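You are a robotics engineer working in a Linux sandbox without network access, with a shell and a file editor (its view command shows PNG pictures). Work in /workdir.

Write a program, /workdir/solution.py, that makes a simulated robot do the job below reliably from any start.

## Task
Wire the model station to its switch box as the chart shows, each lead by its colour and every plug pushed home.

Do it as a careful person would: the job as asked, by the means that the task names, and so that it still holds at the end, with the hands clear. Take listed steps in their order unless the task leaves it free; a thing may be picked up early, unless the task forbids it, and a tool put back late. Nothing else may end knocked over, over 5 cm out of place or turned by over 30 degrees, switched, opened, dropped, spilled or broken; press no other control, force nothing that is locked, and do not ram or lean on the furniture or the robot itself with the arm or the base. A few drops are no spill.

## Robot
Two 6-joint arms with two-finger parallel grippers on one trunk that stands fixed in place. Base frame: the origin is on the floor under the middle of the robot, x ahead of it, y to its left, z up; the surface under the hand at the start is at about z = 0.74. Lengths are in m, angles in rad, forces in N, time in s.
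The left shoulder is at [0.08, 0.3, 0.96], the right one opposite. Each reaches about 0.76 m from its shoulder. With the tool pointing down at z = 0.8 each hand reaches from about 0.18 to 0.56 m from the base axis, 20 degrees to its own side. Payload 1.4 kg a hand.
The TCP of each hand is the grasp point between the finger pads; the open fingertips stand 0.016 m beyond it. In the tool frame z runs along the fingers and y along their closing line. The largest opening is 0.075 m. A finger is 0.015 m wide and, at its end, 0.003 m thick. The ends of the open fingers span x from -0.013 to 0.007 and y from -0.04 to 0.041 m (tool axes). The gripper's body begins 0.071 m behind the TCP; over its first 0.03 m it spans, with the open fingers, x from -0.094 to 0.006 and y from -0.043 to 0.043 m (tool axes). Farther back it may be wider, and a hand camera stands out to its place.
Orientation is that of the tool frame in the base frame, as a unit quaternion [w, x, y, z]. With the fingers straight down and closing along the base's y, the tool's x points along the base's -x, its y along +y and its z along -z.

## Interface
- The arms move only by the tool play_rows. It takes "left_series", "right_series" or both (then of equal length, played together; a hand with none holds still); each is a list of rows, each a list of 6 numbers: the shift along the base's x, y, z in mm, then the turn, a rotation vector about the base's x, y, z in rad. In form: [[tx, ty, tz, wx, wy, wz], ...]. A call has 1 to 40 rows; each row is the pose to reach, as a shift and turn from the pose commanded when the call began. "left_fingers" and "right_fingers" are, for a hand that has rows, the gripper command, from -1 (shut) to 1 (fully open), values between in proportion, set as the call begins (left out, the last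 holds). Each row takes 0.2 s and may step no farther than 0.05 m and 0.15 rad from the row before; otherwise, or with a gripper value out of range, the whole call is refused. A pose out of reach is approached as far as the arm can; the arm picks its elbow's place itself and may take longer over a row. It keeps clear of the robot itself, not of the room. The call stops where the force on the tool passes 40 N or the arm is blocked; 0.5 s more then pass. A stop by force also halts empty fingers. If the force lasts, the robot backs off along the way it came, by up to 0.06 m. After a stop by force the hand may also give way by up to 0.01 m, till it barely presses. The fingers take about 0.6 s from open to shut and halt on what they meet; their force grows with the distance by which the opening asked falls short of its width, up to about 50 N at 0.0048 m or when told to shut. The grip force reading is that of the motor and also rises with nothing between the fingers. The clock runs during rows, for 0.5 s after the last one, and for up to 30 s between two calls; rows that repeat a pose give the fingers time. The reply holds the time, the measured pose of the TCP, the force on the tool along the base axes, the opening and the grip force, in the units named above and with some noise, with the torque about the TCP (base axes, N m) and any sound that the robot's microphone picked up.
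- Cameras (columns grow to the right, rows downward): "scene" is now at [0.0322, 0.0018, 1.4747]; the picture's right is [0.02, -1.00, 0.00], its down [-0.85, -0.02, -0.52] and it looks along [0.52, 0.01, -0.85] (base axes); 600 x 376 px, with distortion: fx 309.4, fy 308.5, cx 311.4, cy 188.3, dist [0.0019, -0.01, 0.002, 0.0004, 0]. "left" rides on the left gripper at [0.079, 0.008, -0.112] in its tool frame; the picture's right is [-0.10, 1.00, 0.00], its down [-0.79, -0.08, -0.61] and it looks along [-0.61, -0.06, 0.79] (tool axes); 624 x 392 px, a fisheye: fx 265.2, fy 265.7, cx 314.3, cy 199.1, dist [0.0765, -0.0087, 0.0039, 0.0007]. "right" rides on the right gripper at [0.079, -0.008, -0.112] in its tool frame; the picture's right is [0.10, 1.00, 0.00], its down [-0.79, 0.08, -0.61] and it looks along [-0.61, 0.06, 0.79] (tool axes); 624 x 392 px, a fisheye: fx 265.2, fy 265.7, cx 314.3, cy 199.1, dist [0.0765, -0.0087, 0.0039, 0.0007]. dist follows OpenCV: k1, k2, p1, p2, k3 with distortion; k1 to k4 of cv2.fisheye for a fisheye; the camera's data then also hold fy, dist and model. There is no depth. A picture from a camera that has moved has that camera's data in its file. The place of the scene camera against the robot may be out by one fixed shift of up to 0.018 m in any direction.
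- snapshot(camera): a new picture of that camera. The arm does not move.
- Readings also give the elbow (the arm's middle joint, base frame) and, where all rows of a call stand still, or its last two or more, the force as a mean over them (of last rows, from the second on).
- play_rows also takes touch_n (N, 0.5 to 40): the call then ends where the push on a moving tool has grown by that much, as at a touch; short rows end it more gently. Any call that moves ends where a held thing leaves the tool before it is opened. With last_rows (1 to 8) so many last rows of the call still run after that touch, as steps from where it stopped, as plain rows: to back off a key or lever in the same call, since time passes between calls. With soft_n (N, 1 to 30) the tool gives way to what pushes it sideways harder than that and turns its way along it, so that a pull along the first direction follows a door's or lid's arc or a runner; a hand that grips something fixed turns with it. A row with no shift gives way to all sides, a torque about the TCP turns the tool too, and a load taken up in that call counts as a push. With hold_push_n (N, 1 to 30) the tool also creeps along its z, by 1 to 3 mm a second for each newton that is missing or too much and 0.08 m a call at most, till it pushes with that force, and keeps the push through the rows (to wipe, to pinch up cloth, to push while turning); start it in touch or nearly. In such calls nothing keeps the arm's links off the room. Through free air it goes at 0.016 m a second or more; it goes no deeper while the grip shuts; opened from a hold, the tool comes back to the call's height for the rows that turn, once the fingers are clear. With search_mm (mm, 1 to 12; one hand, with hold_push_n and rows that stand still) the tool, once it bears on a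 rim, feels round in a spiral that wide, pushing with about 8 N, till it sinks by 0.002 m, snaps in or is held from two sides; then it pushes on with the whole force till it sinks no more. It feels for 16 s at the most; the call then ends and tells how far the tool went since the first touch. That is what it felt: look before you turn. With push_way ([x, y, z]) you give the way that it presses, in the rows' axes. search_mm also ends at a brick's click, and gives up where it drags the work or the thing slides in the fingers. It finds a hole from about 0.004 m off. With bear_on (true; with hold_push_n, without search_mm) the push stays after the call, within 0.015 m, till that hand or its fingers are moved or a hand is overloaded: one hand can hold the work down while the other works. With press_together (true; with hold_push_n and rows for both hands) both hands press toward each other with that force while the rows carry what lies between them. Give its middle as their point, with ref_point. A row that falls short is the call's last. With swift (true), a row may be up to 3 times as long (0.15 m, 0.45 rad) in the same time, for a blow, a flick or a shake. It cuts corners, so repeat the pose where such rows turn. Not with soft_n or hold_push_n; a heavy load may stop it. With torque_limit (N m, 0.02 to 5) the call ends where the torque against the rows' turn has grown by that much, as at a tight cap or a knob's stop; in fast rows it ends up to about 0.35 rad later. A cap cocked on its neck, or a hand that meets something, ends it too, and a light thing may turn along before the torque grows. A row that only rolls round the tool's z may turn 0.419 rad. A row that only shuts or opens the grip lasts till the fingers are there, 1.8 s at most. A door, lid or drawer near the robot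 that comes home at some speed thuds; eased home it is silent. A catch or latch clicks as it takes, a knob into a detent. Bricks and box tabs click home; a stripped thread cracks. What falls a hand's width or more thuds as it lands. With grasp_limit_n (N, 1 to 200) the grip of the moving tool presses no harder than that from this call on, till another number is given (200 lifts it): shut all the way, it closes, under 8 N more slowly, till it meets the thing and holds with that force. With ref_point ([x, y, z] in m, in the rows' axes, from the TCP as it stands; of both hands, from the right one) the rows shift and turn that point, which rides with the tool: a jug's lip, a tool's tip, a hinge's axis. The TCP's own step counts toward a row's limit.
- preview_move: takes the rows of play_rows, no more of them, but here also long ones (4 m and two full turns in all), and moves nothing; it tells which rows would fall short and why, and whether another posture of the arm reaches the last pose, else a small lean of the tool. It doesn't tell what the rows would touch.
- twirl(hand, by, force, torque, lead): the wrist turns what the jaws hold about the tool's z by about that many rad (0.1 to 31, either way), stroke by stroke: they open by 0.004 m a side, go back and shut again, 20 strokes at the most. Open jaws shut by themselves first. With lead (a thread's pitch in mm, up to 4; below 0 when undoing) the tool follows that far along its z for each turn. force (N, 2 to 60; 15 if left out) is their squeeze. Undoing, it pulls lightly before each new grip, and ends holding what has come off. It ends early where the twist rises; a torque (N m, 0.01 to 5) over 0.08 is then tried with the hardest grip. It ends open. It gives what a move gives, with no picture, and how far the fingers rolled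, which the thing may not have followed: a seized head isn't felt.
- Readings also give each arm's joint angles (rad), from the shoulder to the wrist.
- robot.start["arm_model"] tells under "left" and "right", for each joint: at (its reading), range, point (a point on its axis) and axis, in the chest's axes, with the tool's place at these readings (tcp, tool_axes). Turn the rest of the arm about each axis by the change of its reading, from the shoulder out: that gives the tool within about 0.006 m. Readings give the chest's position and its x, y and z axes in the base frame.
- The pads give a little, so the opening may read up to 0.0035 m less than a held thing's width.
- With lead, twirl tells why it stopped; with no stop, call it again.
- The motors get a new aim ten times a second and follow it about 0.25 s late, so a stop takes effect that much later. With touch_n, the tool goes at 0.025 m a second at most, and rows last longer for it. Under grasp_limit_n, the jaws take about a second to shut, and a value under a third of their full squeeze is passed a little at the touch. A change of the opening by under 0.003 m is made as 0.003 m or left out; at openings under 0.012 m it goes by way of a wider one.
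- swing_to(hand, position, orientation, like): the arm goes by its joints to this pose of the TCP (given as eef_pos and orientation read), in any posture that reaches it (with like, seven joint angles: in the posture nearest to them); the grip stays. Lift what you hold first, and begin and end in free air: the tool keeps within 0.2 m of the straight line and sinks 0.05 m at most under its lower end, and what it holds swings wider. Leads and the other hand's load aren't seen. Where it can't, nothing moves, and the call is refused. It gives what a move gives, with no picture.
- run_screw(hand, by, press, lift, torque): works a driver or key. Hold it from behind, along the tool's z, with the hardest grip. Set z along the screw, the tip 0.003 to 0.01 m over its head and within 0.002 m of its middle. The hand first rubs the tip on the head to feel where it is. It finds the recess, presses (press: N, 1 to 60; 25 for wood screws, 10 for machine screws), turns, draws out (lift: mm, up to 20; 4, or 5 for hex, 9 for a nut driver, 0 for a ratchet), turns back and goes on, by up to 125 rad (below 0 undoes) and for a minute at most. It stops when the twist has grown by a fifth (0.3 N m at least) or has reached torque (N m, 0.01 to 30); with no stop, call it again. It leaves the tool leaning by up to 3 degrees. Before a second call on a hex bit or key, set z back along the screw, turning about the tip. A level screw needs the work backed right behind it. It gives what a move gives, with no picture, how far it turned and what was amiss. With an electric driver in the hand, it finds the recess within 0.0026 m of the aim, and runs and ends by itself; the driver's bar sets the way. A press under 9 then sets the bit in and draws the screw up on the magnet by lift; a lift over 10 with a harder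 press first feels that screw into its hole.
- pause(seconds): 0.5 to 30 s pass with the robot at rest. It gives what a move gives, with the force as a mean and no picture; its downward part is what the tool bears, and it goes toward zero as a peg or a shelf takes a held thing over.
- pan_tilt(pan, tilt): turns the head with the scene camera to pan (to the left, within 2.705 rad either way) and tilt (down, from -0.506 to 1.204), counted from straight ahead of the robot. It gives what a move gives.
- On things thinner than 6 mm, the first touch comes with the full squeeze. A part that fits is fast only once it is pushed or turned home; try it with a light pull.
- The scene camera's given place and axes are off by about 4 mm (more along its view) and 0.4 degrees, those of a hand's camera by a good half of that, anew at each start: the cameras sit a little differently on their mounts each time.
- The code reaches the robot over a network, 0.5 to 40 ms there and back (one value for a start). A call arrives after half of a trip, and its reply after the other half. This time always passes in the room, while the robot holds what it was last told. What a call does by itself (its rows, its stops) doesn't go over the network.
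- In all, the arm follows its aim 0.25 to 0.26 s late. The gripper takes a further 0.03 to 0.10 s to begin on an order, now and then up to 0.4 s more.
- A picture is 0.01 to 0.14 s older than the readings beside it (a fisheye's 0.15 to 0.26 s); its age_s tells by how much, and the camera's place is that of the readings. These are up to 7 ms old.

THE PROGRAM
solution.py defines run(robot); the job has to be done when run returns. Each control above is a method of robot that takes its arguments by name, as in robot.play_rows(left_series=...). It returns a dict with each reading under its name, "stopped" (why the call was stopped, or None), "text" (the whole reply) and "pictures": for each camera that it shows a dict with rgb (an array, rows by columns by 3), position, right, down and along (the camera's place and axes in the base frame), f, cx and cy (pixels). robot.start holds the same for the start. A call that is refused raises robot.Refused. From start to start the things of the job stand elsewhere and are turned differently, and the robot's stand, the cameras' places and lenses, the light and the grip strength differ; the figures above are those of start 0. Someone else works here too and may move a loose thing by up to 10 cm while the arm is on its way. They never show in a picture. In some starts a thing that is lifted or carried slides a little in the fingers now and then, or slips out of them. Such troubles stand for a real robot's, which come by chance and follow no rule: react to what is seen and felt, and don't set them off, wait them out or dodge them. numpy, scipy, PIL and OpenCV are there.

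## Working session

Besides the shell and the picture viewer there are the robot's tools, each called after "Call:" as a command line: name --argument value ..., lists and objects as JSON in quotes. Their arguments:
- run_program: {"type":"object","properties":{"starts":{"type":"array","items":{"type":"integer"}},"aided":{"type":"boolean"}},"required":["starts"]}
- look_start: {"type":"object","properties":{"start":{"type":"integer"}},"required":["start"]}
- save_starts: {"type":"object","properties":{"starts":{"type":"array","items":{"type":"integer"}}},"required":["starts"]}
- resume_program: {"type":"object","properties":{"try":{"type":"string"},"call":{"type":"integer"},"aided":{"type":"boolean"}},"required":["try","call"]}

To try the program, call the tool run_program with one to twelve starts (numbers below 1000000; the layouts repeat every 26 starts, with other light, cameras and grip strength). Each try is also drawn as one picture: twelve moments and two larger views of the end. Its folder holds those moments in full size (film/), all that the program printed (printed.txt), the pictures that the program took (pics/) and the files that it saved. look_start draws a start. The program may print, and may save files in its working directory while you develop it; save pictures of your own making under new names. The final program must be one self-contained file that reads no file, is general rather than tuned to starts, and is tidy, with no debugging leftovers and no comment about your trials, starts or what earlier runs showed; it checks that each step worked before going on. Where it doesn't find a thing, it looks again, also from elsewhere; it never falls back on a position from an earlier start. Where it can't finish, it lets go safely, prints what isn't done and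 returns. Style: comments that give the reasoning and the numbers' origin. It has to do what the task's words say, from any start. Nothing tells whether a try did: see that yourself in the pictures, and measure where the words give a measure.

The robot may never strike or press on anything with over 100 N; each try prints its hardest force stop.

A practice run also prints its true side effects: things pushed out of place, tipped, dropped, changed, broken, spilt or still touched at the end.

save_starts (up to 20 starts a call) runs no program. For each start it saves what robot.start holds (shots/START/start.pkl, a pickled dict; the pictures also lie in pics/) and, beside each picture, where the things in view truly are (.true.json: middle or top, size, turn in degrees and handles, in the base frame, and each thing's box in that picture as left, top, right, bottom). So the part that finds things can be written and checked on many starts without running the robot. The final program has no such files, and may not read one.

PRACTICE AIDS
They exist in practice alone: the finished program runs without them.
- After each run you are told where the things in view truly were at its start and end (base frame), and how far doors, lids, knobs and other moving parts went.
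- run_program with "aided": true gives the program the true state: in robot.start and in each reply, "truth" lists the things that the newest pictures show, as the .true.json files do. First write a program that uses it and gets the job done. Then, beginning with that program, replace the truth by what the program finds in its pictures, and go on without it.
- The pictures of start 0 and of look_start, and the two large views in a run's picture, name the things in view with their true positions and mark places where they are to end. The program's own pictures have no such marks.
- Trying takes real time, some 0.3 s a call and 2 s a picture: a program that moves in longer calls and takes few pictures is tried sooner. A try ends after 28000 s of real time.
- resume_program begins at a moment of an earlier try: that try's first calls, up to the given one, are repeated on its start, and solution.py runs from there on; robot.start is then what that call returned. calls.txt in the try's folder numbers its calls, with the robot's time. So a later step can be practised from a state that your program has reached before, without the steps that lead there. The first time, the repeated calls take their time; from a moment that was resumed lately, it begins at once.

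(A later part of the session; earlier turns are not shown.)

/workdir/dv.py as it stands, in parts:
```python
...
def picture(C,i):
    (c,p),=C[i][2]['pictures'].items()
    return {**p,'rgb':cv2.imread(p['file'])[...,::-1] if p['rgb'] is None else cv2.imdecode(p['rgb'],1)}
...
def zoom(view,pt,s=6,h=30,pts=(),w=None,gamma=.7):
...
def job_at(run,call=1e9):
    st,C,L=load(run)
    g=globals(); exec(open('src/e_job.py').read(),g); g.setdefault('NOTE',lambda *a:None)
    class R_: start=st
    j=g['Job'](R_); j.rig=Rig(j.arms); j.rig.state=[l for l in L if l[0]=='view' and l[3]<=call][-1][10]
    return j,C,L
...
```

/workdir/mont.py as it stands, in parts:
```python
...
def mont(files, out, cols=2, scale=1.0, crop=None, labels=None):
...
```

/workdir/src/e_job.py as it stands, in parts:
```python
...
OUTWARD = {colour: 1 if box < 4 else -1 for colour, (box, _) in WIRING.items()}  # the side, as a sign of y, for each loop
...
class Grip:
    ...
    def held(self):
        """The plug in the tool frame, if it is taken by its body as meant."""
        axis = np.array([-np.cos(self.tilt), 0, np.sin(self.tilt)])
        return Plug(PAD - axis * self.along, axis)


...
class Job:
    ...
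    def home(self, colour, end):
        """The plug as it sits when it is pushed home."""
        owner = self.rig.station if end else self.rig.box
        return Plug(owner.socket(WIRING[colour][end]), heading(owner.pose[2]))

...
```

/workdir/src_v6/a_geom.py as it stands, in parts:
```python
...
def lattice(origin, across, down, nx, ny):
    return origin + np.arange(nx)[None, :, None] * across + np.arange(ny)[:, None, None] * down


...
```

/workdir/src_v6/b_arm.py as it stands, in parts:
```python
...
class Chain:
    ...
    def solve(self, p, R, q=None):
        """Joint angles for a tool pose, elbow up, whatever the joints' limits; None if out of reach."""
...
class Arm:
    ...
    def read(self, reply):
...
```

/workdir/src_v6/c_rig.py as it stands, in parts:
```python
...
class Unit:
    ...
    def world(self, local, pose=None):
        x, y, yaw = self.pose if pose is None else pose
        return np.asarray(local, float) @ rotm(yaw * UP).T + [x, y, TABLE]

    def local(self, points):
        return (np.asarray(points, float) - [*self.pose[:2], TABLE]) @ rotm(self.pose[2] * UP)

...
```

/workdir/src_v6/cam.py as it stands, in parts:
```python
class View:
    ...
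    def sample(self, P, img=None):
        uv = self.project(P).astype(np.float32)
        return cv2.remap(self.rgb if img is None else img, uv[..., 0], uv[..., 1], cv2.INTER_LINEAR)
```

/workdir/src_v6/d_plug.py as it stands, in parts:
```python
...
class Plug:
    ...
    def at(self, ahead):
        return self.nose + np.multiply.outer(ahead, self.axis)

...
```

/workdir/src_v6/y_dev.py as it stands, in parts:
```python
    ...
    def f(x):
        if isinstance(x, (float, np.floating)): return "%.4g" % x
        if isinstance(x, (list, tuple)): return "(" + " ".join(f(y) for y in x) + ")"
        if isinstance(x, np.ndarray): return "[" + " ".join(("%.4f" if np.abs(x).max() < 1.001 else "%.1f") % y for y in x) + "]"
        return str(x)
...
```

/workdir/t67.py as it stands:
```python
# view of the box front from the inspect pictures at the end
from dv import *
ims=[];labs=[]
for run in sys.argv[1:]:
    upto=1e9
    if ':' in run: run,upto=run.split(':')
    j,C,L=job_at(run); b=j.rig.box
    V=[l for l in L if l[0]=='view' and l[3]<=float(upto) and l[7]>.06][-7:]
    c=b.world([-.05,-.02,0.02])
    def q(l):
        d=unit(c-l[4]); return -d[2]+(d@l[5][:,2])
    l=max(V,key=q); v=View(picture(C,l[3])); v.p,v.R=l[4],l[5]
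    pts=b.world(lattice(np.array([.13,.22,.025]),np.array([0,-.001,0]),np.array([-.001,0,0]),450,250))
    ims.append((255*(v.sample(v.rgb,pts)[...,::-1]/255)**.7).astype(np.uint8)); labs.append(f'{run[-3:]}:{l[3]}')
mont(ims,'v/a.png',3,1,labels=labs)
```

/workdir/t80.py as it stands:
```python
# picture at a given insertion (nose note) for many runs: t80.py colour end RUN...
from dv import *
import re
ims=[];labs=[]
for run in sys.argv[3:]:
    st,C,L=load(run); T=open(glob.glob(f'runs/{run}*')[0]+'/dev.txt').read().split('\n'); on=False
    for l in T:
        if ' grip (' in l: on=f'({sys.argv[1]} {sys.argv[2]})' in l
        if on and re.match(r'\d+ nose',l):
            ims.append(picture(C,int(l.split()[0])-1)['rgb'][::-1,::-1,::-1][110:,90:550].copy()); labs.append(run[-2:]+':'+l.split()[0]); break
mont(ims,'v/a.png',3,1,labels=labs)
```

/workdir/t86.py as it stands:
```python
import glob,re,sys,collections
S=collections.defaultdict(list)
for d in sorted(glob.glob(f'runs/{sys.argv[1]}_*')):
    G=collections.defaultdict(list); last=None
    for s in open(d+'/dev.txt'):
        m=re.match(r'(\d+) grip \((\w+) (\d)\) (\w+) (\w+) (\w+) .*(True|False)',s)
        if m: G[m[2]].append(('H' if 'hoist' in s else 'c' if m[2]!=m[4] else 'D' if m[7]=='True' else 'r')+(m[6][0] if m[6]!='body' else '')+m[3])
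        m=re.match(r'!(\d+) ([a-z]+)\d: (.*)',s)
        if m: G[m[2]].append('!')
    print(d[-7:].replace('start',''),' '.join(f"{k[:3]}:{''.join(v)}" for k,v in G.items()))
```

```bash
cd /workdir; python t86.py 021; python t67.py 021_start{23,24,94,25,70,39}; for s in 23 24 94 25 70 39 15 97 20 22 83 58; do grep -E "grip \(red .\) red|bed \(red" runs/021_start$s/dev.txt | sed -E 's/([0-9]\.[0-9]{3})[0-9]*/\1/g; s/^/'$s': /'| cut -c1-150; done
```

```text
15 pur:c0D0D1 bla:H0D1!D1 ora:H0D1 red:c0c0H0D1 yel:rp0H0!H0D1 gre:D0D1!rp1D1 blu:H0D1
20 pur:D0D1 bla:rc0H0D1 ora:D0D1 red:H0D1 yel:H0D1 gre:D0D1 blu:H0D1
22 pur:D0D1 bla:H0D1 ora:D0D1 red:D0D1 yel:D0D1 gre:D0D1 blu:H0D1
23 pur:c0H0!H0D1 bla:H0D1 ora:D0D1 red:c0c0H0D1 yel:D0D1 gre:D0D1 blu:H0D1
24 pur:c0c0D0D1 bla:H0D1 ora:D0D1 red:H0D1 yel:D0D1 gre:D0D1 blu:H0!H0!H0D1
25 pur:c0c0D0D1 bla:H0D1 ora:H0!H0!rp0H0D1 red:D0D1 yel:D0D1 gre:D0D1 blu:!!!!!!!!!!!!!!!
39 pur:H0D1 bla:H0D1 ora:D0D1 red:H0D1 yel:D0D1 gre:D0D1 blu:H0D1
58 pur:D0D1 bla:H0D1 ora:H0D1 red:H0D1 yel:H0D1 gre:D0D1 blu:H0D1
70 pur:c0H0D1 bla:H0D1 ora:D0D1 red:D0D1 yel:D0D1 gre:D0D1 blu:H0!rc0H0D1
83 pur:c0H0D1 bla:H0D1 ora:H0D1 red:c0c0!H0D1 yel:D0D1 gre:D0D1 blu:H0D1
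94 pur:c0H0D1 bla:H0D1 ora:H0D1 red:H0D1 yel:D0!!D1!!!! gre:D0D1 blu:r0H0D1
97 pur:r0D0D1 bla:H0D1 ora:H0D1 red:H0D1 yel:H0c1c1D1 gre:D0D1 blu:!H0D1
23: 469 grip (red 0) red left body 0.008 [35.0 0.0 0.0] True [0.348 0.199 0.746] -98 (0 0 1 1 0 0) hoist
23: 482 bed (red 1) ([0.324 0.226 0.746] 72.09) 0.052
23: 526 grip (red 1) red left body 0.008 [35.0 0.0 0.0] True [0.306 0.242 0.746] 70 (0 0 0 1 0 0) 
24: 433 grip (red 0) red left body 0.008 [35.0 0.0 0.0] True [0.375 0.177 0.746] -99 (0 0 1 1 0 0) hoist
24: 446 bed (red 1) ([0.326 0.223 0.746] 71.43) 0.085
24: 491 grip (red 1) red left body 0.008 [35.0 0.0 0.0] True [0.310 0.240 0.746] 71 (0 0 0 1 0 0) 
94: 541 grip (red 0) red left body 0.008 [0.0 -10.0 0.0] True [0.213 0.376 0.746] -78 (0 0 1 1 0 0) hoist
94: 554 bed (red 1) ([0.225 0.318 0.746] 64.67) 1.925
94: 598 grip (red 1) red left body 0.008 [35.0 10.0 40.0] True [0.217 0.340 0.746] 46 (0 0 1 1 1 1) 
25: 511 grip (red 0) red left body 0.008 [25.0 0.0 0.0] True [0.286 0.152 0.746] -90 (0 0 0 1 0 0) 
25: 563 grip (red 1) red left body 0.008 [31.0 0.0 -10.0] True [0.337 0.144 0.746] 2 (0 0 1 2 0 0) 
70: 416 grip (red 0) red left body 0.008 [25.0 0.0 0.0] True [0.270 0.064 0.746] -96 (0 0 1 1 0 0) 
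70: 466 grip (red 1) red left body 0.008 [35.0 0.0 10.0] True [0.321 0.045 0.746] 21 (0 0 1 2 0 0) 
39: 390 grip (red 0) red left body 0.008 [15.0 0.0 10.0] True [0.332 0.283 0.746] -121 (0 0 0 1 0 0) hoist
39: 403 bed (red 1) ([0.314 0.330 0.746] 72.35) 0.234
39: 448 grip (red 1) red left body 0.008 [35.0 0.0 0.0] True [0.297 0.343 0.746] 71 (0 0 0 1 0 0) 
15: 487 grip (red 0) red left body 0.008 [35.0 0.0 0.0] True [0.289 0.105 0.746] -95 (0 0 1 1 0 0) hoist
15: 500 bed (red 1) ([0.282 0.203 0.746] 67.75) 0.316
15: 543 grip (red 1) red left body 0.008 [35.0 0.0 0.0] True [0.269 0.213 0.746] 65 (0 0 0 1 0 0) 
97: 456 grip (red 0) red left body 0.008 [0.0 0.0 10.0] True [0.242 0.149 0.746] -111 (0 0 0 1 0 0) hoist
97: 469 bed (red 1) ([0.274 0.300 0.746] 57.74) 0.513
97: 515 grip (red 1) red left body 0.008 [35.0 0.0 0.0] True [0.293 0.300 0.746] 55 (0 0 0 1 0 0) 
20: 416 grip (red 0) red left body 0.008 [35.0 0.0 10.0] True [0.376 0.127 0.746] -126 (0 0 1 2 0 0) hoist
20: 429 bed (red 1) ([0.349 0.182 0.746] 61.63) 0.065
20: 474 grip (red 1) red left body 0.008 [35.0 0.0 -10.0] True [0.350 0.176 0.746] 76 (0 0 1 1 0 0) 
22: 377 grip (red 0) red left body 0.008 [7.0 0.0 10.0] True [0.315 0.375 0.746] -108 (0 0 0 1 0 0) 
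22: 432 grip (red 1) red left body 0.008 [35.0 0.0 0.0] True [0.350 0.300 0.746] 54 (0 0 3 2 0 0) 
83: 483 grip (red 0) red left body 0.008 [25.0 0.0 0.0] True [0.306 0.344 0.746] -79 (1 0 1 1 5 0) hoist
83: 496 bed (red 1) ([0.427 0.316 0.746] 30.88) 0.953
83: 541 grip (red 1) red left body 0.008 [35.0 0.0 0.0] True [0.453 0.330 0.745] 19 (0 0 1 2 0 0) 
58: 381 grip (red 0) red left body 0.004 [15.0 0.0 -10.0] True [0.231 0.274 0.746] -68 (4 1 12 12 0 0) hoist
58: 394 bed (red 1) ([0.402 0.197 0.746] 31.09) 0.887
58: 440 grip (red 1) red left body 0.008 [35.0 0.0 0.0] True [0.428 0.196 0.746] 7 (0 0 2 3 0 0) 
```

View /workdir/v/a.png

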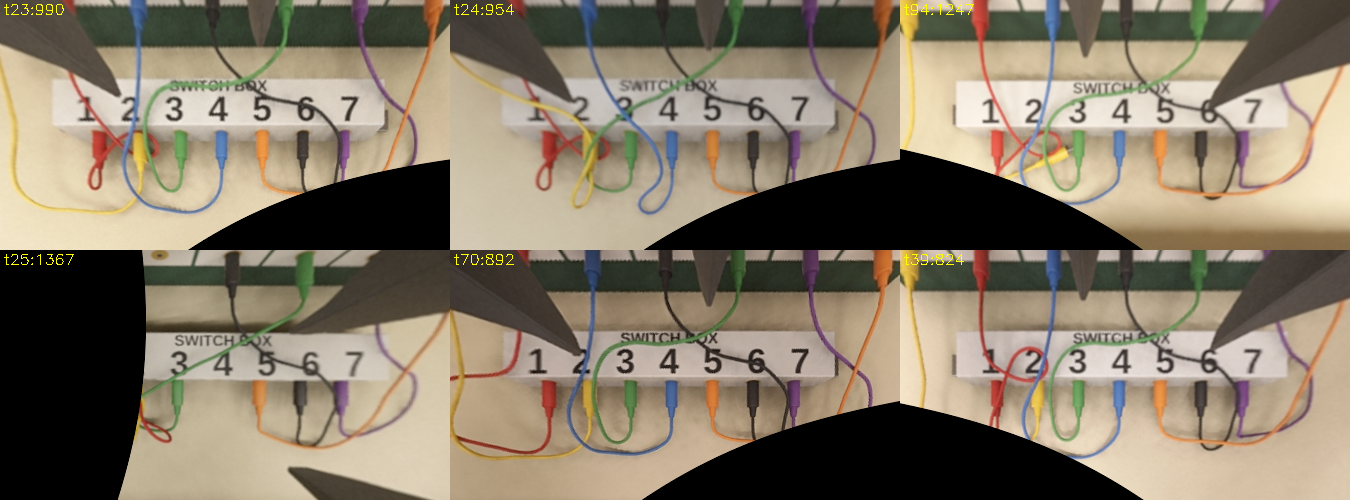

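```bash
cd /workdir && for s in 23 24 94; do echo == $s; awk '/grip \(yellow 0\) yellow/{f=1} /grip \(green 0\)/{f=0} f' runs/021_start$s/dev.txt | grep -E "touch|poke|push|eased|^!|inspect" | cut -c1-130; grep "inspect yellow 0" runs/021_start$s/dev.txt | tail -4; done; grep "spot blue (" runs/021_start25/dev.txt | grep -v "()" | head -8 | cut -c1-200; python t80.py yellow 0 021_start{23,24,94,39,25,97}
```

```text
== 23
609 touch [0.7 15.1 -0.9] [-6.6 -0.3 -0.1]
622 poke [0.0000 0.0000] [-1.7 0.4 0.2] [1.4 0.5 -0.4] [1.4 0.5 -0.4] 1.294 [-6.5 0.4 1.1]
632 poke [-0.5000 -1.0000] [-0.8 0.0 -1.4] [1.2 0.4 -2.4] [1.2 0.4 -2.4] 1.294 [-9.1 2.4 1.5]
642 poke [-0.5 1.5] [-1.1 -0.7 0.5] [1.4 -1.1 1.5] [1.4 -1.1 1.5] 1.294 [-5.1 -0.6 0.7]
652 poke [0.5 2.0] [-1.4 0.7 0.9] [1.2 0.4 1.7] [1.2 0.4 1.7] 1.294 [-6.4 0.6 0.2]
662 poke [-0.5 2.5] [-1.6 -1.1 1.9] [1.5 -1.6 1.2] [1.5 -1.6 1.2] 1.294 [-6.2 0.7 0.2]
672 poke [-1.5 -1.5] [-0.7 -0.6 -2.6] [1.4 -2.0 -1.7] [1.4 -2.0 -1.7] 1.294 [-6.0 -0.9 0.3]
682 poke [1.5 -1.0] [-1.3 2.2 -2.2] [1.4 2.0 -2.1] [1.4 2.0 -2.1] 1.294 [-6.4 0.5 0.2]
692 poke [-2.0 -0.5] [-1.7 -1.6 -0.6] [1.2 -2.7 -1.9] [1.2 -2.7 -1.9] 1.294 [-6.9 0.9 1.1]
703 poke [1.0 2.5] [-1.4 0.9 1.8] [5.5 2.5 2.9] [9.6 2.6 2.9] 1.294 [-9.1 0.1 -2.5]
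704 push 11 20 [9.6 2.6 2.8] [-14.2 0.7 -1.8]  
705 push 14 20 [9.4 2.3 2.4] [-15.8 2.1 -2.7]  
706 push 14 20 [13.4 2.3 0.8] [-10.6 -1.5 -1.8]  rock
707 push 17 20 [13.4 2.1 1.0] [-17.0 -0.5 -0.9]  
708 push 17 20 [14.2 1.9 0.6] [-15.0 -0.9 0.6] : snap rock
710 eased [13.3 2.3 0.5] 0.0109 : snap 6.4
741 touch [0.8 -16.2 -0.6] [-6.6 -1.0 0.6]
755 poke [0.0000 0.0000] [-1.1 0.4 -0.6] [4.2 0.4 0.6] [8.2 0.4 0.6] 1.06 [-8.1 0.0 -1.7]
756 push 11 18 [9.5 0.5 0.4] [-13.2 0.7 -3.1]  
757 push 14 18 [11.3 -0.0 0.4] [-13.2 0.4 -1.2]  
758 push 14 18 [14.2 -0.2 0.0] [-11.5 -1.0 2.0] : snap rock
760 eased [14.1 -0.2 -0.1] 0.0109 : snap 5.4
996 inspect yellow 0 [3.5 2.0] 0.5572 True
998 inspect yellow 0 [3.5 2.0] 0.5584 True
1000 inspect yellow 0 [3.0 2.0] 0.4294 True
1002 inspect yellow 0 [3.0 2.0] 0.645 True
== 24
575 touch [0.8 16.0 -0.3] [-6.6 -0.4 1.8]
589 poke [0.0000 0.0000] [-0.8815 0.5253 0.1088] [4.4 -0.4 -0.2] [8.2 -1.0 -0.4] 1.069 [-8.2 0.1 -2.1]
590 push 11 21 [9.9 -1.0 -0.5] [-11.7 0.0 -0.6]  
591 push 14 21 [10.4 -1.3 -0.6] [-14.7 0.7 -0.1]  
592 push 14 21 [12.2 -1.5 -0.8] [-12.4 -1.0 1.3]  rock
593 push 17 21 [12.3 -1.5 -1.1] [-17.3 0.4 1.0]  
594 push 17 21 [12.7 -1.5 -0.9] [-12.9 -3.4 0.2]  rock
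595 push 21 21 [12.6 -2.2 -1.4] [-21.5 -1.2 1.6]  
596 push 21 21 [12.7 -2.1 -1.4] [-20.2 -0.7 2.3] : snap rock
598 eased [11.8 -1.8 -0.7] 0.0112 : snap 7.6
630 touch [0.5 -16.3 -0.4] [-6.9 -0.1 0.7]
644 poke [0.0000 0.0000] [0.2 -0.5 1.2] [4.7 0.2 0.1] [10.3 -0.2 0.2] 1.323 [-8.9 -0.5 -1.5]
645 push 11 18 [14.3 -0.5 0.4] [-11.9 0.9 -3.7] : snap 
647 eased [13.9 -1.2 0.2] 0.0112 : snap 6.8
955 inspect yellow 0 [0.5 2.0] 0.5144 True
== 94
681 touch [-9.0 17.2 3.6] [-7.8 -1.7 8.8]
695 poke [0.0000 0.0000] [-1.1 -0.2 0.2] [5.8 0.8 0.0] [6.3 1.9 0.0] -0.2578 [-9.0 -0.7 1.0]
696 push 11 18 [6.3 2.6 -0.0] [-12.6 -0.9 1.6]  
697 push 14 18 [6.5 3.4 0.2] [-18.0 0.6 1.1]  
698 push 14 18 [6.3 3.1 0.1] [-12.8 -1.1 -0.1]  rock
699 push 18 18 [6.8 3.9 0.3] [-18.9 -0.3 0.6]  
700 push 18 18 [6.7 3.8 0.2] [-16.1 -1.8 0.7]  rock
701 eased [3.4 1.6 -0.1] 0.0111  18.2
!708 yellow0: the fingers do not hold the plug by its body (0.0 m)
713 inspect yellow 0 [0.0 2.0] -0.002007 True
715 inspect yellow 0 [0.0 2.0] -0.006113 True
717 inspect yellow 0 [0.0 2.0] -0.008376 True
!729 yellow0: the fingers do not hold the plug by its body (0.0 m)
762 touch [2.3 -13.7 -0.1] [-6.2 1.6 -0.5]
776 poke [0.0000 0.0000] [0.4511 -0.2357 0.1410] [3.8 -0.6 0.3] [8.6 0.0 0.2] 0.5194 [-6.4 0.8 -3.1]
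777 push 11 17 [14.1 0.6 0.1] [-9.5 0.0 -4.0] : snap 
779 eased [14.0 -1.7 -0.6] 0.0115 : snap 3.9
1248 inspect yellow 0 [0.0 2.0] -0.0007542 True
1252 inspect yellow 0 [0.0 2.0] -0.008067 True
1254 inspect yellow 0 [0.0 2.0] -0.02828 True
1256 inspect yellow 0 [0.0 2.0] -0.01085 True
```

View /workdir/v/a.png

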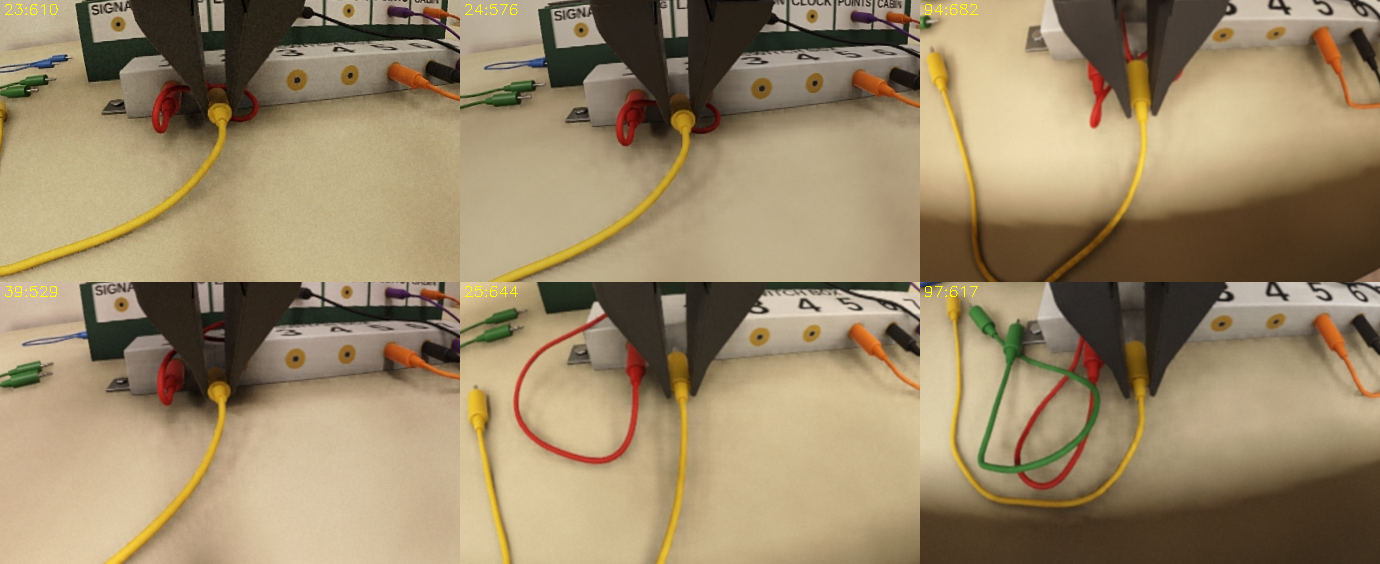

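```bash
cd /workdir && which gcc g++ cc clang rustc; python -c "import numba" ; python -c "import torch"; python -c "import jax"; cat t80.py | head -20; cat > t91.py <<'E'
# top-down of the survey just before end 1 is picked, and the first picture of the next lead's socket
from dv import *
import re
colour=sys.argv[1]; ims=[];labs=[]
def top(j,C,l,yc):
    v=View(picture(C,l[3])); v.p,v.R=l[4],l[5]
    pts=j.rig.box.world(lattice(np.array([.11,yc+.15,.004]),np.array([0,-.00125,0]),np.array([-.00125,0,0]),240,215))
    return (255*(v.sample(v.rgb,pts)[...,::-1]/255)**.7).astype(np.uint8)
for run in sys.argv[2:]:
    j,C,L=job_at(run); T=open(f'runs/{run}/dev.txt').read()
    c=int(re.findall(rf'(\d+) grip \({colour} 1\) {colour}',T)[-1])
    V=[l for l in L if l[0]=='view']
    yc=j.rig.box.local(j.home(colour,0).nose)[1]+.07*OUTWARD[colour]
    a=top(j,C,[l for l in V if l[3]<c][-1],yc)
    H=[l[3] for l in L if l[0]=='held' and l[1]=='touch' and l[3]>c]
    out=[a]
    for h in H[:2]:
        l=[l for l in V if l[3]==h][0]; v=View(picture(C,h)); v.p,v.R=l[4],l[5]
        out.append(cv2.resize(zoom(v,j.home(colour,0).at(-.03),1,108,w=120),(240,215)))
    ims.append(np.hstack([out[0],out[-1]])); labs.append(run[1:3]+':'+run[-2:])
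mont(ims,'v/a.png',3,1,labels=labs)
E
python t91.py red 021_start{23,24,39,94,15,97,20,83,58} 020_start{60,32,38}
```

```text
# picture at a given insertion (nose note) for many runs: t80.py colour end RUN...
from dv import *
import re
ims=[];labs=[]
for run in sys.argv[3:]:
    st,C,L=load(run); T=open(glob.glob(f'runs/{run}*')[0]+'/dev.txt').read().split('\n'); on=False
    for l in T:
        if ' grip (' in l: on=f'({sys.argv[1]} {sys.argv[2]})' in l
        if on and re.match(r'\d+ nose',l):
            ims.append(picture(C,int(l.split()[0])-1)['rgb'][::-1,::-1,::-1][110:,90:550].copy()); labs.append(run[-2:]+':'+l.split()[0]); break
mont(ims,'v/a.png',3,1,labels=labs)which: no gcc in (/usr/local/sbin:/usr/local/bin:/usr/sbin:/usr/bin:/sbin:/bin)
which: no g++ in (/usr/local/sbin:/usr/local/bin:/usr/sbin:/usr/bin:/sbin:/bin)
which: no cc in (/usr/local/sbin:/usr/local/bin:/usr/sbin:/usr/bin:/sbin:/bin)
which: no clang in (/usr/local/sbin:/usr/local/bin:/usr/sbin:/usr/bin:/sbin:/bin)
which: no rustc in (/usr/local/sbin:/usr/local/bin:/usr/sbin:/usr/bin:/sbin:/bin)
Traceback (most recent call last):
  File "<string>", line 1, in <module>
    import numba
ModuleNotFoundError: No module named 'numba'
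Traceback (most recent call last):
  File "<string>", line 1, in <module>
    import torch
ModuleNotFoundError: No module named 'torch'
Traceback (most recent call last):
  File "<string>", line 1, in <module>
    import jax
ModuleNotFoundError: No module named 'jax'
```

View /workdir/v/a.png

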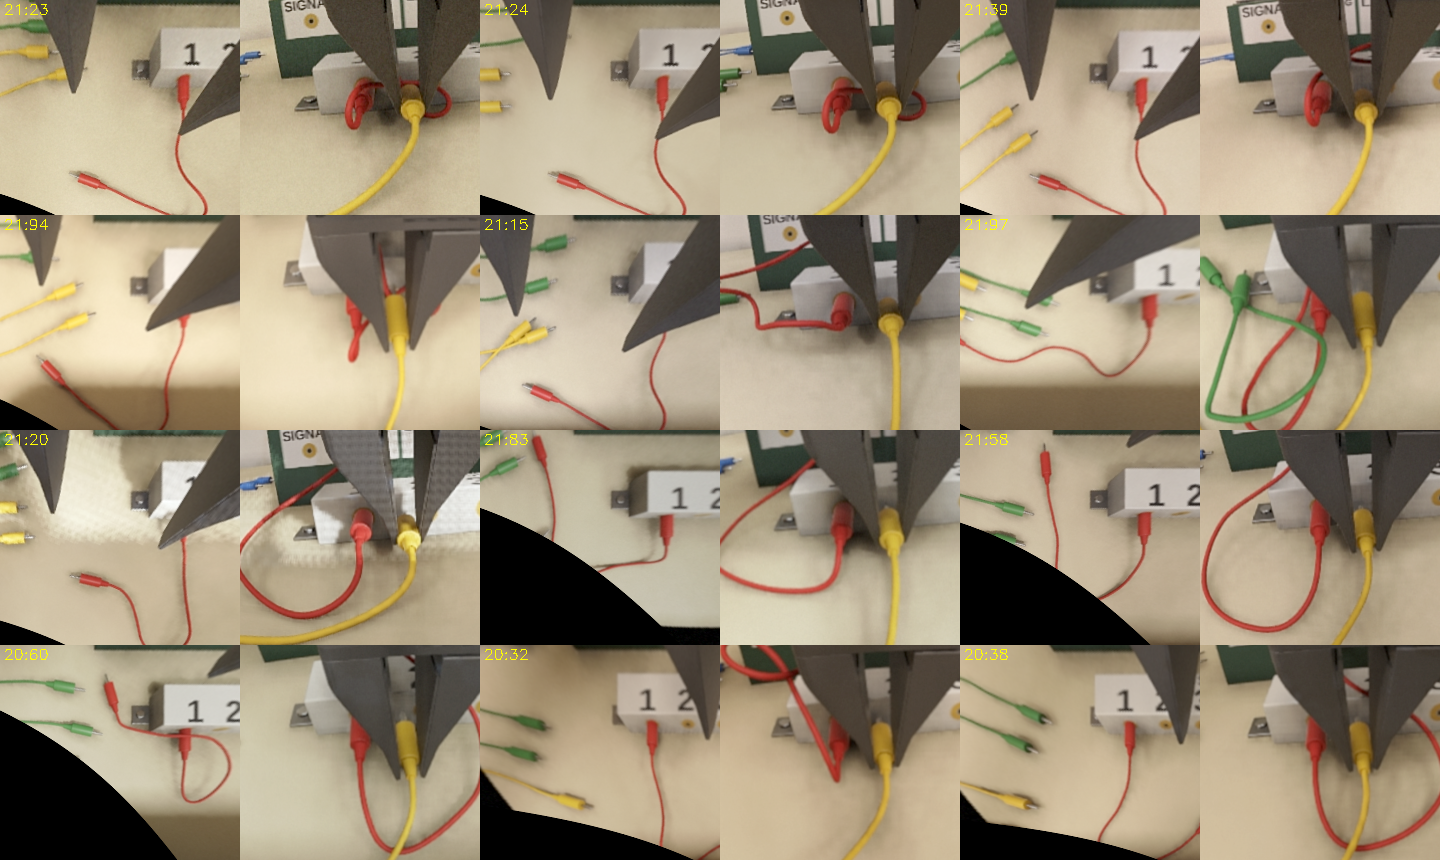

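```bash
cd /workdir && cat > rod.py <<'E'
import numpy as np, cv2
from scipy.spatial.transform import Rotation as Ro
rad=np.radians; N=24; Ln=.27; h=Ln/N; LG=.045; GJ=.9; MU=.6
def rz(a): return Ro.from_rotvec([0,0,a]).as_matrix()
def rx(a): return Ro.from_rotvec([a,0,0]).as_matrix()
def ry(a): return Ro.from_rotvec([0,a,0]).as_matrix()
def skew(v):
    S=np.zeros(v.shape[:-1]+(3,3)); S[...,2,1],S[...,0,2],S[...,1,0]=v.T; return S-np.swapaxes(S,-1,-2)
class Rod:
    # box frame; plug frames have x along the pin; hand=+1: twin on plug 0's left
    def __init__(s,p0,P0,hand):
        k=np.zeros(N+1); k[N//2-3:N//2+4]=[.4,1,1,1,1,1,.4]; k*=-hand*np.pi/k.sum()
        s.w0=np.outer(k,[0,0,1]); s.p0,s.P0=np.array(p0,float),P0
        s.R=np.array([P0@rz(np.pi+a) for a in np.cumsum(k)])  # last = twin
        s.len=np.r_[np.full(N,h),.03]; s.held=None; s.x=s.nodes(); s.roll=2.0
    def nodes(s): return s.p0+np.cumsum(s.R[:,:,0]*s.len[:,None],0)
    def relax(s,its=8):
        old,Rold=s.x.copy(),s.R.copy(); n=N+1; w=np.r_[np.full(N,h),.15]/LG**3; w[-2]+=.08/LG**3
        rr=np.r_[np.full(N-1,.0018),.006,.006]
        for _ in range(its):
            x=s.nodes(); A=np.concatenate([(s.P0@rz(np.pi))[None],s.R[:-1]])
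            om=Ro.from_matrix(np.swapaxes(A,1,2)@s.R).as_rotvec(); S=skew(om)
            Jw=(np.eye(3)-S/2+S@S/12)@np.swapaxes(A,1,2); K=np.array([GJ,1,1])/h
            D=np.zeros((n,3,n,3)); i=np.arange(n); D[i,:,i,:]=Jw; D[i[1:],:,i[:-1],:]=-Jw[1:]
            D=D.reshape(3*n,3*n); Kf=np.tile(K,n); H=D.T*Kf@D; g=D.T@(Kf*(om-s.w0).ravel())
            F=np.outer(w,[0,0,1.]); C=np.zeros((n,3,3)); kc=3e6
            for lo,hi in (([-1,-1,-1],[1,1,0]),([0,-.158,-1],[.0445,.158,.0334]),([.105,-.227,-1],[.3,.227,.085])):
                d=x-np.clip(x,lo,hi); dist=np.linalg.norm(d,axis=1); e=np.c_[x-lo,hi-x]; m=e.argmin(1)
                nn=np.where(dist[:,None]>0,d/(dist[:,None]+1e-12),np.r_[-np.eye(3),np.eye(3)][m]); pen=rr-np.where(dist>0,dist,-e.min(1))
                fn=kc*.0002*np.logaddexp(0,pen/.0002); F-=fn[:,None]*nn; NN=nn[:,:,None]*nn[:,None]; C+=(kc/(1+np.exp(-np.clip(pen/.0004,-30,30))))[:,None,None]*NN
                T=np.eye(3)-NN; sl=(T@(x-old)[...,None])[...,0]; c=MU*np.minimum(fn,4*w)/(np.linalg.norm(sl,axis=1)+.0004)
                F+=c[:,None]*sl; C+=c[:,None,None]*T
                if hi[2]==0 and s.held is None:
                    t=s.R[-1][:,0]; a=Ro.from_matrix(s.R[-1]@Rold[-1].T).as_rotvec()@t; c=s.roll*(pen[-1]>-.001)/(abs(a)+.005); g[-3:]+=c*a*t; H[-3:,-3:]+=c*np.outer(t,t)
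            if s.held is not None:
                F[-2]+=1e7*(x[-2]-s.held[0]); C[-2]+=1e7*np.eye(3); g[-3:]+=1e4*Ro.from_matrix(s.R[-1]@s.held[1].T).as_rotvec(); H[-3:,-3:]+=1e4*np.eye(3)
            B=-skew(s.R[:,:,0]*s.len[:,None]); Fs=np.cumsum(F[::-1],0)[::-1]; Cs=np.cumsum(C[::-1],0)[::-1]
            g+=(np.swapaxes(B,1,2)@Fs[...,None]).ravel()
            H+=np.einsum('iba,ijbc,jcd->iajd',B,Cs[np.maximum.outer(i,i)],B,optimize=True).reshape(3*n,3*n)
            H+=np.diag(np.repeat(.3+np.minimum(np.linalg.norm(Fs,axis=1)*s.len,60)*.5,3))
            d=-np.linalg.solve(H,g).reshape(n,3); d*=min(1,.3/np.abs(d).max())
            s.R=Ro.from_rotvec(d).as_matrix()@s.R
        s.x=s.nodes()
    def move(s,end,p,P,step=.01):
        a,A=(s.p0,s.P0) if end==0 else s.held; v=Ro.from_matrix(P@A.T).as_rotvec(); p=np.array(p,float)
        n=int(max(np.linalg.norm(p-a)/step,np.linalg.norm(v)/.15))+1
        for k in range(1,n+1):
            q=(a+(p-a)*k/n,Ro.from_rotvec(v*k/n).as_matrix()@A)
            if end==0: s.p0,s.P0=q
            else: s.held=q
            s.relax()
    def wait(s,n=10):
        for _ in range(n): s.relax()
    def station(s,y,via=(),over=.095,lean=0):
        s.held=(s.x[-2].copy(),s.R[-1].copy()); t=s.R[-1][:,0]; P=rx(lean)@ry(np.arcsin(t[2]))@rz(-np.arctan2(t[1],t[0]))@s.R[-1]
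        s.move(1,[*s.x[-2][:2],via[0][2] if via else over],s.held[1])
        for v in via: s.move(1,v[:3],rz(v[3])@P)
        for p in ([.041,y+.015,over],[.041,y+.015,.0575],[.069,y,.0575]): s.move(1,p,P)
        s.wait()
def draw(shapes,yc,label):
    im=np.full((200,180,3),255,np.uint8); px=lambda p:np.int32(np.c_[(yc+.16-p[:,1]),(.12-p[:,0])]/.0016)
    cv2.rectangle(im,*map(tuple,px(np.array([[0,.158],[.0445,-.158]])).tolist()),(200,200,200),-1)
    for k in range(-3,4): cv2.circle(im,tuple(px(np.array([[0,k*.042]]))[0].tolist()),3,(0,180,220),-1)
    for x,c in zip(shapes,[(0,160,0),None]):
        u=px(x)
        for a,b,z in zip(u,u[1:],x[1:,2]): cv2.line(im,tuple(a.tolist()),tuple(b.tolist()),c or (int(min(255,z*4000)),0,255-int(min(255,z*4000))),1 if c else 2,cv2.LINE_AA)
    cv2.putText(im,label,(2,12),0,.4,(0,0,0)); cv2.rectangle(im,(0,0),(179,199),(0,0,0)); return im
def hoisted(hand,y0,bed):
    r=Rod([-.05,.3,.02],rz(-np.pi/2),hand); a=np.arctan2(bed[1]-y0,bed[0]+.08); f=np.array(bed)+.039*np.array([np.cos(a),np.sin(a)])
    top=np.array([f[0]+.025,f[1],.325]); r.move(0,top,np.eye(3),.02); r.wait(25); end=np.array([-.076,y0,.088])
    for ac,dn in ((0,.16),(.25,.26),(.5,.42),(.75,.65),(1,1)): r.move(0,top+(end-top)*[ac,ac,dn],np.eye(3))
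    r.move(0,[-.064,y0,.018],np.eye(3)); r.move(0,[-.036,y0,.018],np.eye(3)); r.wait(); return r
def direct(hand,y0,at):
    r=Rod([*at,.006],rz(-np.pi/2),hand); r.wait(3); r.move(0,[*at,.08],r.P0)
    if at[0]>-.04: r.move(0,[-.11,at[1],.08],rz(-np.pi/4))
    for p in ([-.064,y0,.08],[-.064,y0,.018],[-.036,y0,.018]): r.move(0,p,np.eye(3))
    r.wait(); return r
E
cat > t92.py <<'E'
from rod import *
import time
t=time.time(); rows=[]
for hand in (1,-1):
    ims=[]
    for kind,bed in [(hoisted,b) for b in ((-.1,.226),(-.1,.3),(-.05,.35),(.03,.25),(.06,.27))]+[(direct,(-.1,.22)),(direct,(-.1,.38))]:
        r=kind(hand,.126,bed); a=np.vstack([r.p0,r.x]); r.station(.124); ims.append(draw([a,np.vstack([r.p0,r.x])],.18,f'{hand} {kind.__name__[0]} {bed}'))
    rows.append(np.hstack(ims))
cv2.imwrite('v/a.png',np.vstack(rows)); print(time.time()-t)
E
OMP_NUM_THREADS=1 python t92.py
```

```text
13.087791442871094
```

View /workdir/v/a.png

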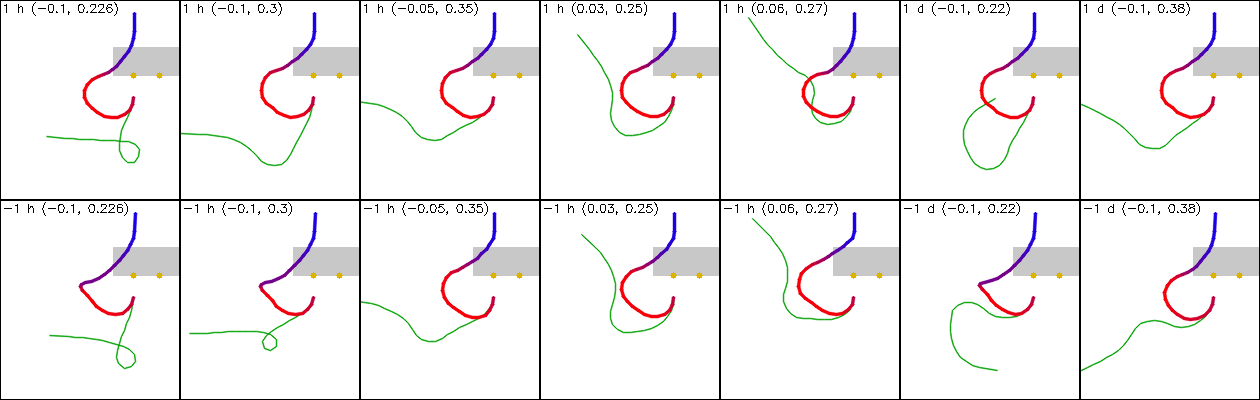

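```bash
cd /workdir && cat > t92.py <<'E'
from rod import *
import rod
rows=[]
for rod.LG,rod.GJ in ((.065,.9),(.085,.9),(.065,2.)):
  for hand in (1,-1):
    ims=[]
    for kind,bed in [(hoisted,b) for b in ((-.1,.226),(-.1,.3),(-.05,.35),(.03,.25),(.06,.27))]+[(direct,(-.1,.22)),(direct,(-.1,.38))]:
        r=kind(hand,.126,bed); a=np.vstack([r.p0,r.x]); r.station(.124); ims.append(draw([a,np.vstack([r.p0,r.x])],.18,f'{hand} {kind.__name__[0]} {bed}'))
    rows.append(np.hstack(ims))
cv2.imwrite('v/a.png',np.vstack(rows))
E
OMP_NUM_THREADS=1 python t92.py
```

```text
(no output)
```

View /workdir/v/a.png

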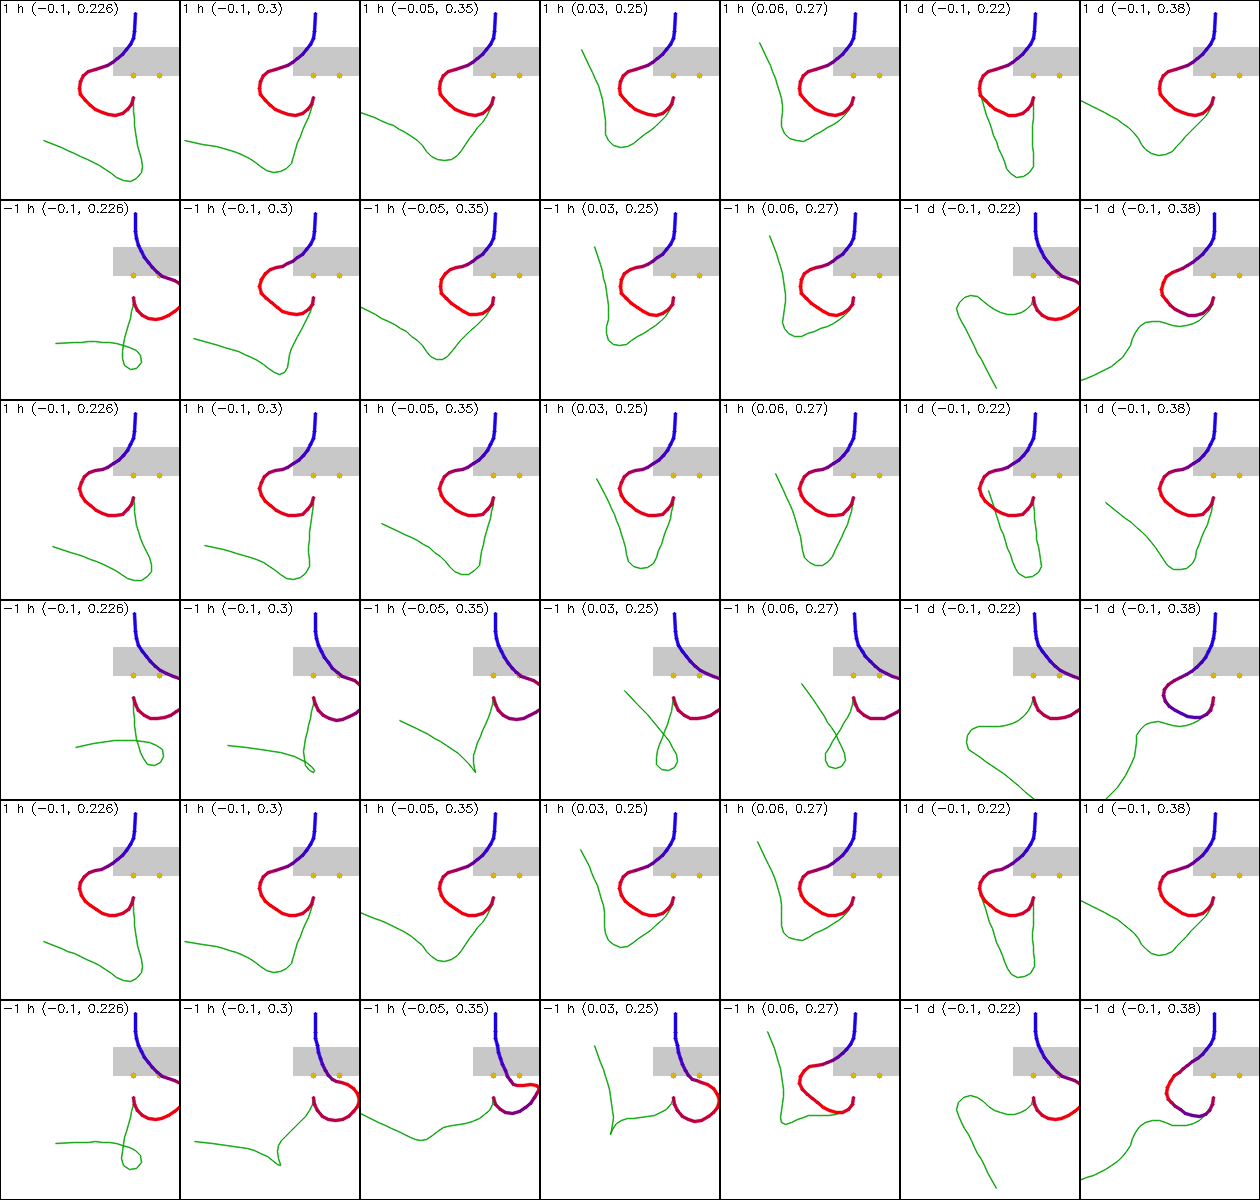

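```bash
cd /workdir && cat > t93.py <<'E'
from rod import *
import rod,copy,sys
L={'red':(.126,.124),'yel':(.084,.186),'ora':(.042,.186),'bla':(.084,0),'gre':(.042,-.062)}
def bad(r,y0):
    x=r.x[:-2]; m=(x[:,0]<.003)&(x[:,0]>-.07)
    return 'X' if (x[m,1]<y0-.022).any() else '.'
for c,(y0,y1) in L.items():
  for hand in (1,-1):
    out={k:'' for k in ('plain','via','lean')}
    for rod.LG,rod.GJ in ((.055,1.5),(.065,.9),(.065,2.),(.075,1.2)):
        for kind,bed in [(hoisted,b) for b in ((-.1,y0+.11),(-.08,y0+.2),(.02,.22),(-.1,y0-.15))]+[(direct,(-.1,.22)),(direct,(0.,.3))]:
            r0=kind(hand,y0,bed)
            for k,o in dict(plain={},via=dict(via=[(-.02,y0+.15,.07,.3),(.04,y0+.1,.07,-.3)]),lean=dict(lean=rad(-25))).items():
                r=copy.deepcopy(r0); r.station(y1,**o); out[k]+=bad(r,y0)
        for k in out: out[k]+=' '
    print(c,f'{hand:2d}',out,flush=True)
E
OMP_NUM_THREADS=1 timeout 570 python t93.py
```

```text
red  1 {'plain': '...... ...... ...... ...... ', 'via': '...... ...... ...... ...... ', 'lean': '...... ...X.. ...... ...... '}
red -1 {'plain': '...X.. X..XX. XXXXXX XXXXXX ', 'via': '...... X..XX. X.XXXX X.XXXX ', 'lean': '...X.. X..X.. XXXXXX XXXXXX '}
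yel  1 {'plain': '...... ...... ...... ...... ', 'via': '...... ...... ...... ...... ', 'lean': '...... ...... ...... ...... '}
yel -1 {'plain': '...... ...... ...... ...... ', 'via': '...... ...... ...... ...... ', 'lean': '...... ...... ...... ...... '}
ora  1 {'plain': '...... ...... ...... ...... ', 'via': '...... ...... ...... ...... ', 'lean': '...... ...... ...... ...... '}
ora -1 {'plain': '...... ...... ...... ...... ', 'via': '...... ...... ...... ...... ', 'lean': '...... ...... ...... ...... '}
bla  1 {'plain': 'XXXXXX XXXXXX X..X.. XXXXXX ', 'via': 'XXXXXX ...... ...... XXXXXX ', 'lean': 'XXXXXX XX.XX. X..X.. XXXXXX '}
bla -1 {'plain': 'XXXXXX XXXXXX XXXXXX XXXXXX ', 'via': 'XXXXXX XXXXXX XXXXXX XXXXXX ', 'lean': 'XXXXXX XXXXXX XXXXXX XXXXXX '}
gre  1 {'plain': 'X..X.. XXXXXX XX.XX. XXXXXX ', 'via': '...... XXXXXX ...... XXXXXX ', 'lean': 'XXXXXX XXXXXX XX.X.. XXXXXX '}
gre -1 {'plain': 'XXXXXX XXXXXX XXXXXX XXXXXX ', 'via': 'XXXXXX XXXXXX XXXXXX XXXXXX ', 'lean': 'XXXXXX XXXXXX XXXXXX XXXXXX '}
```

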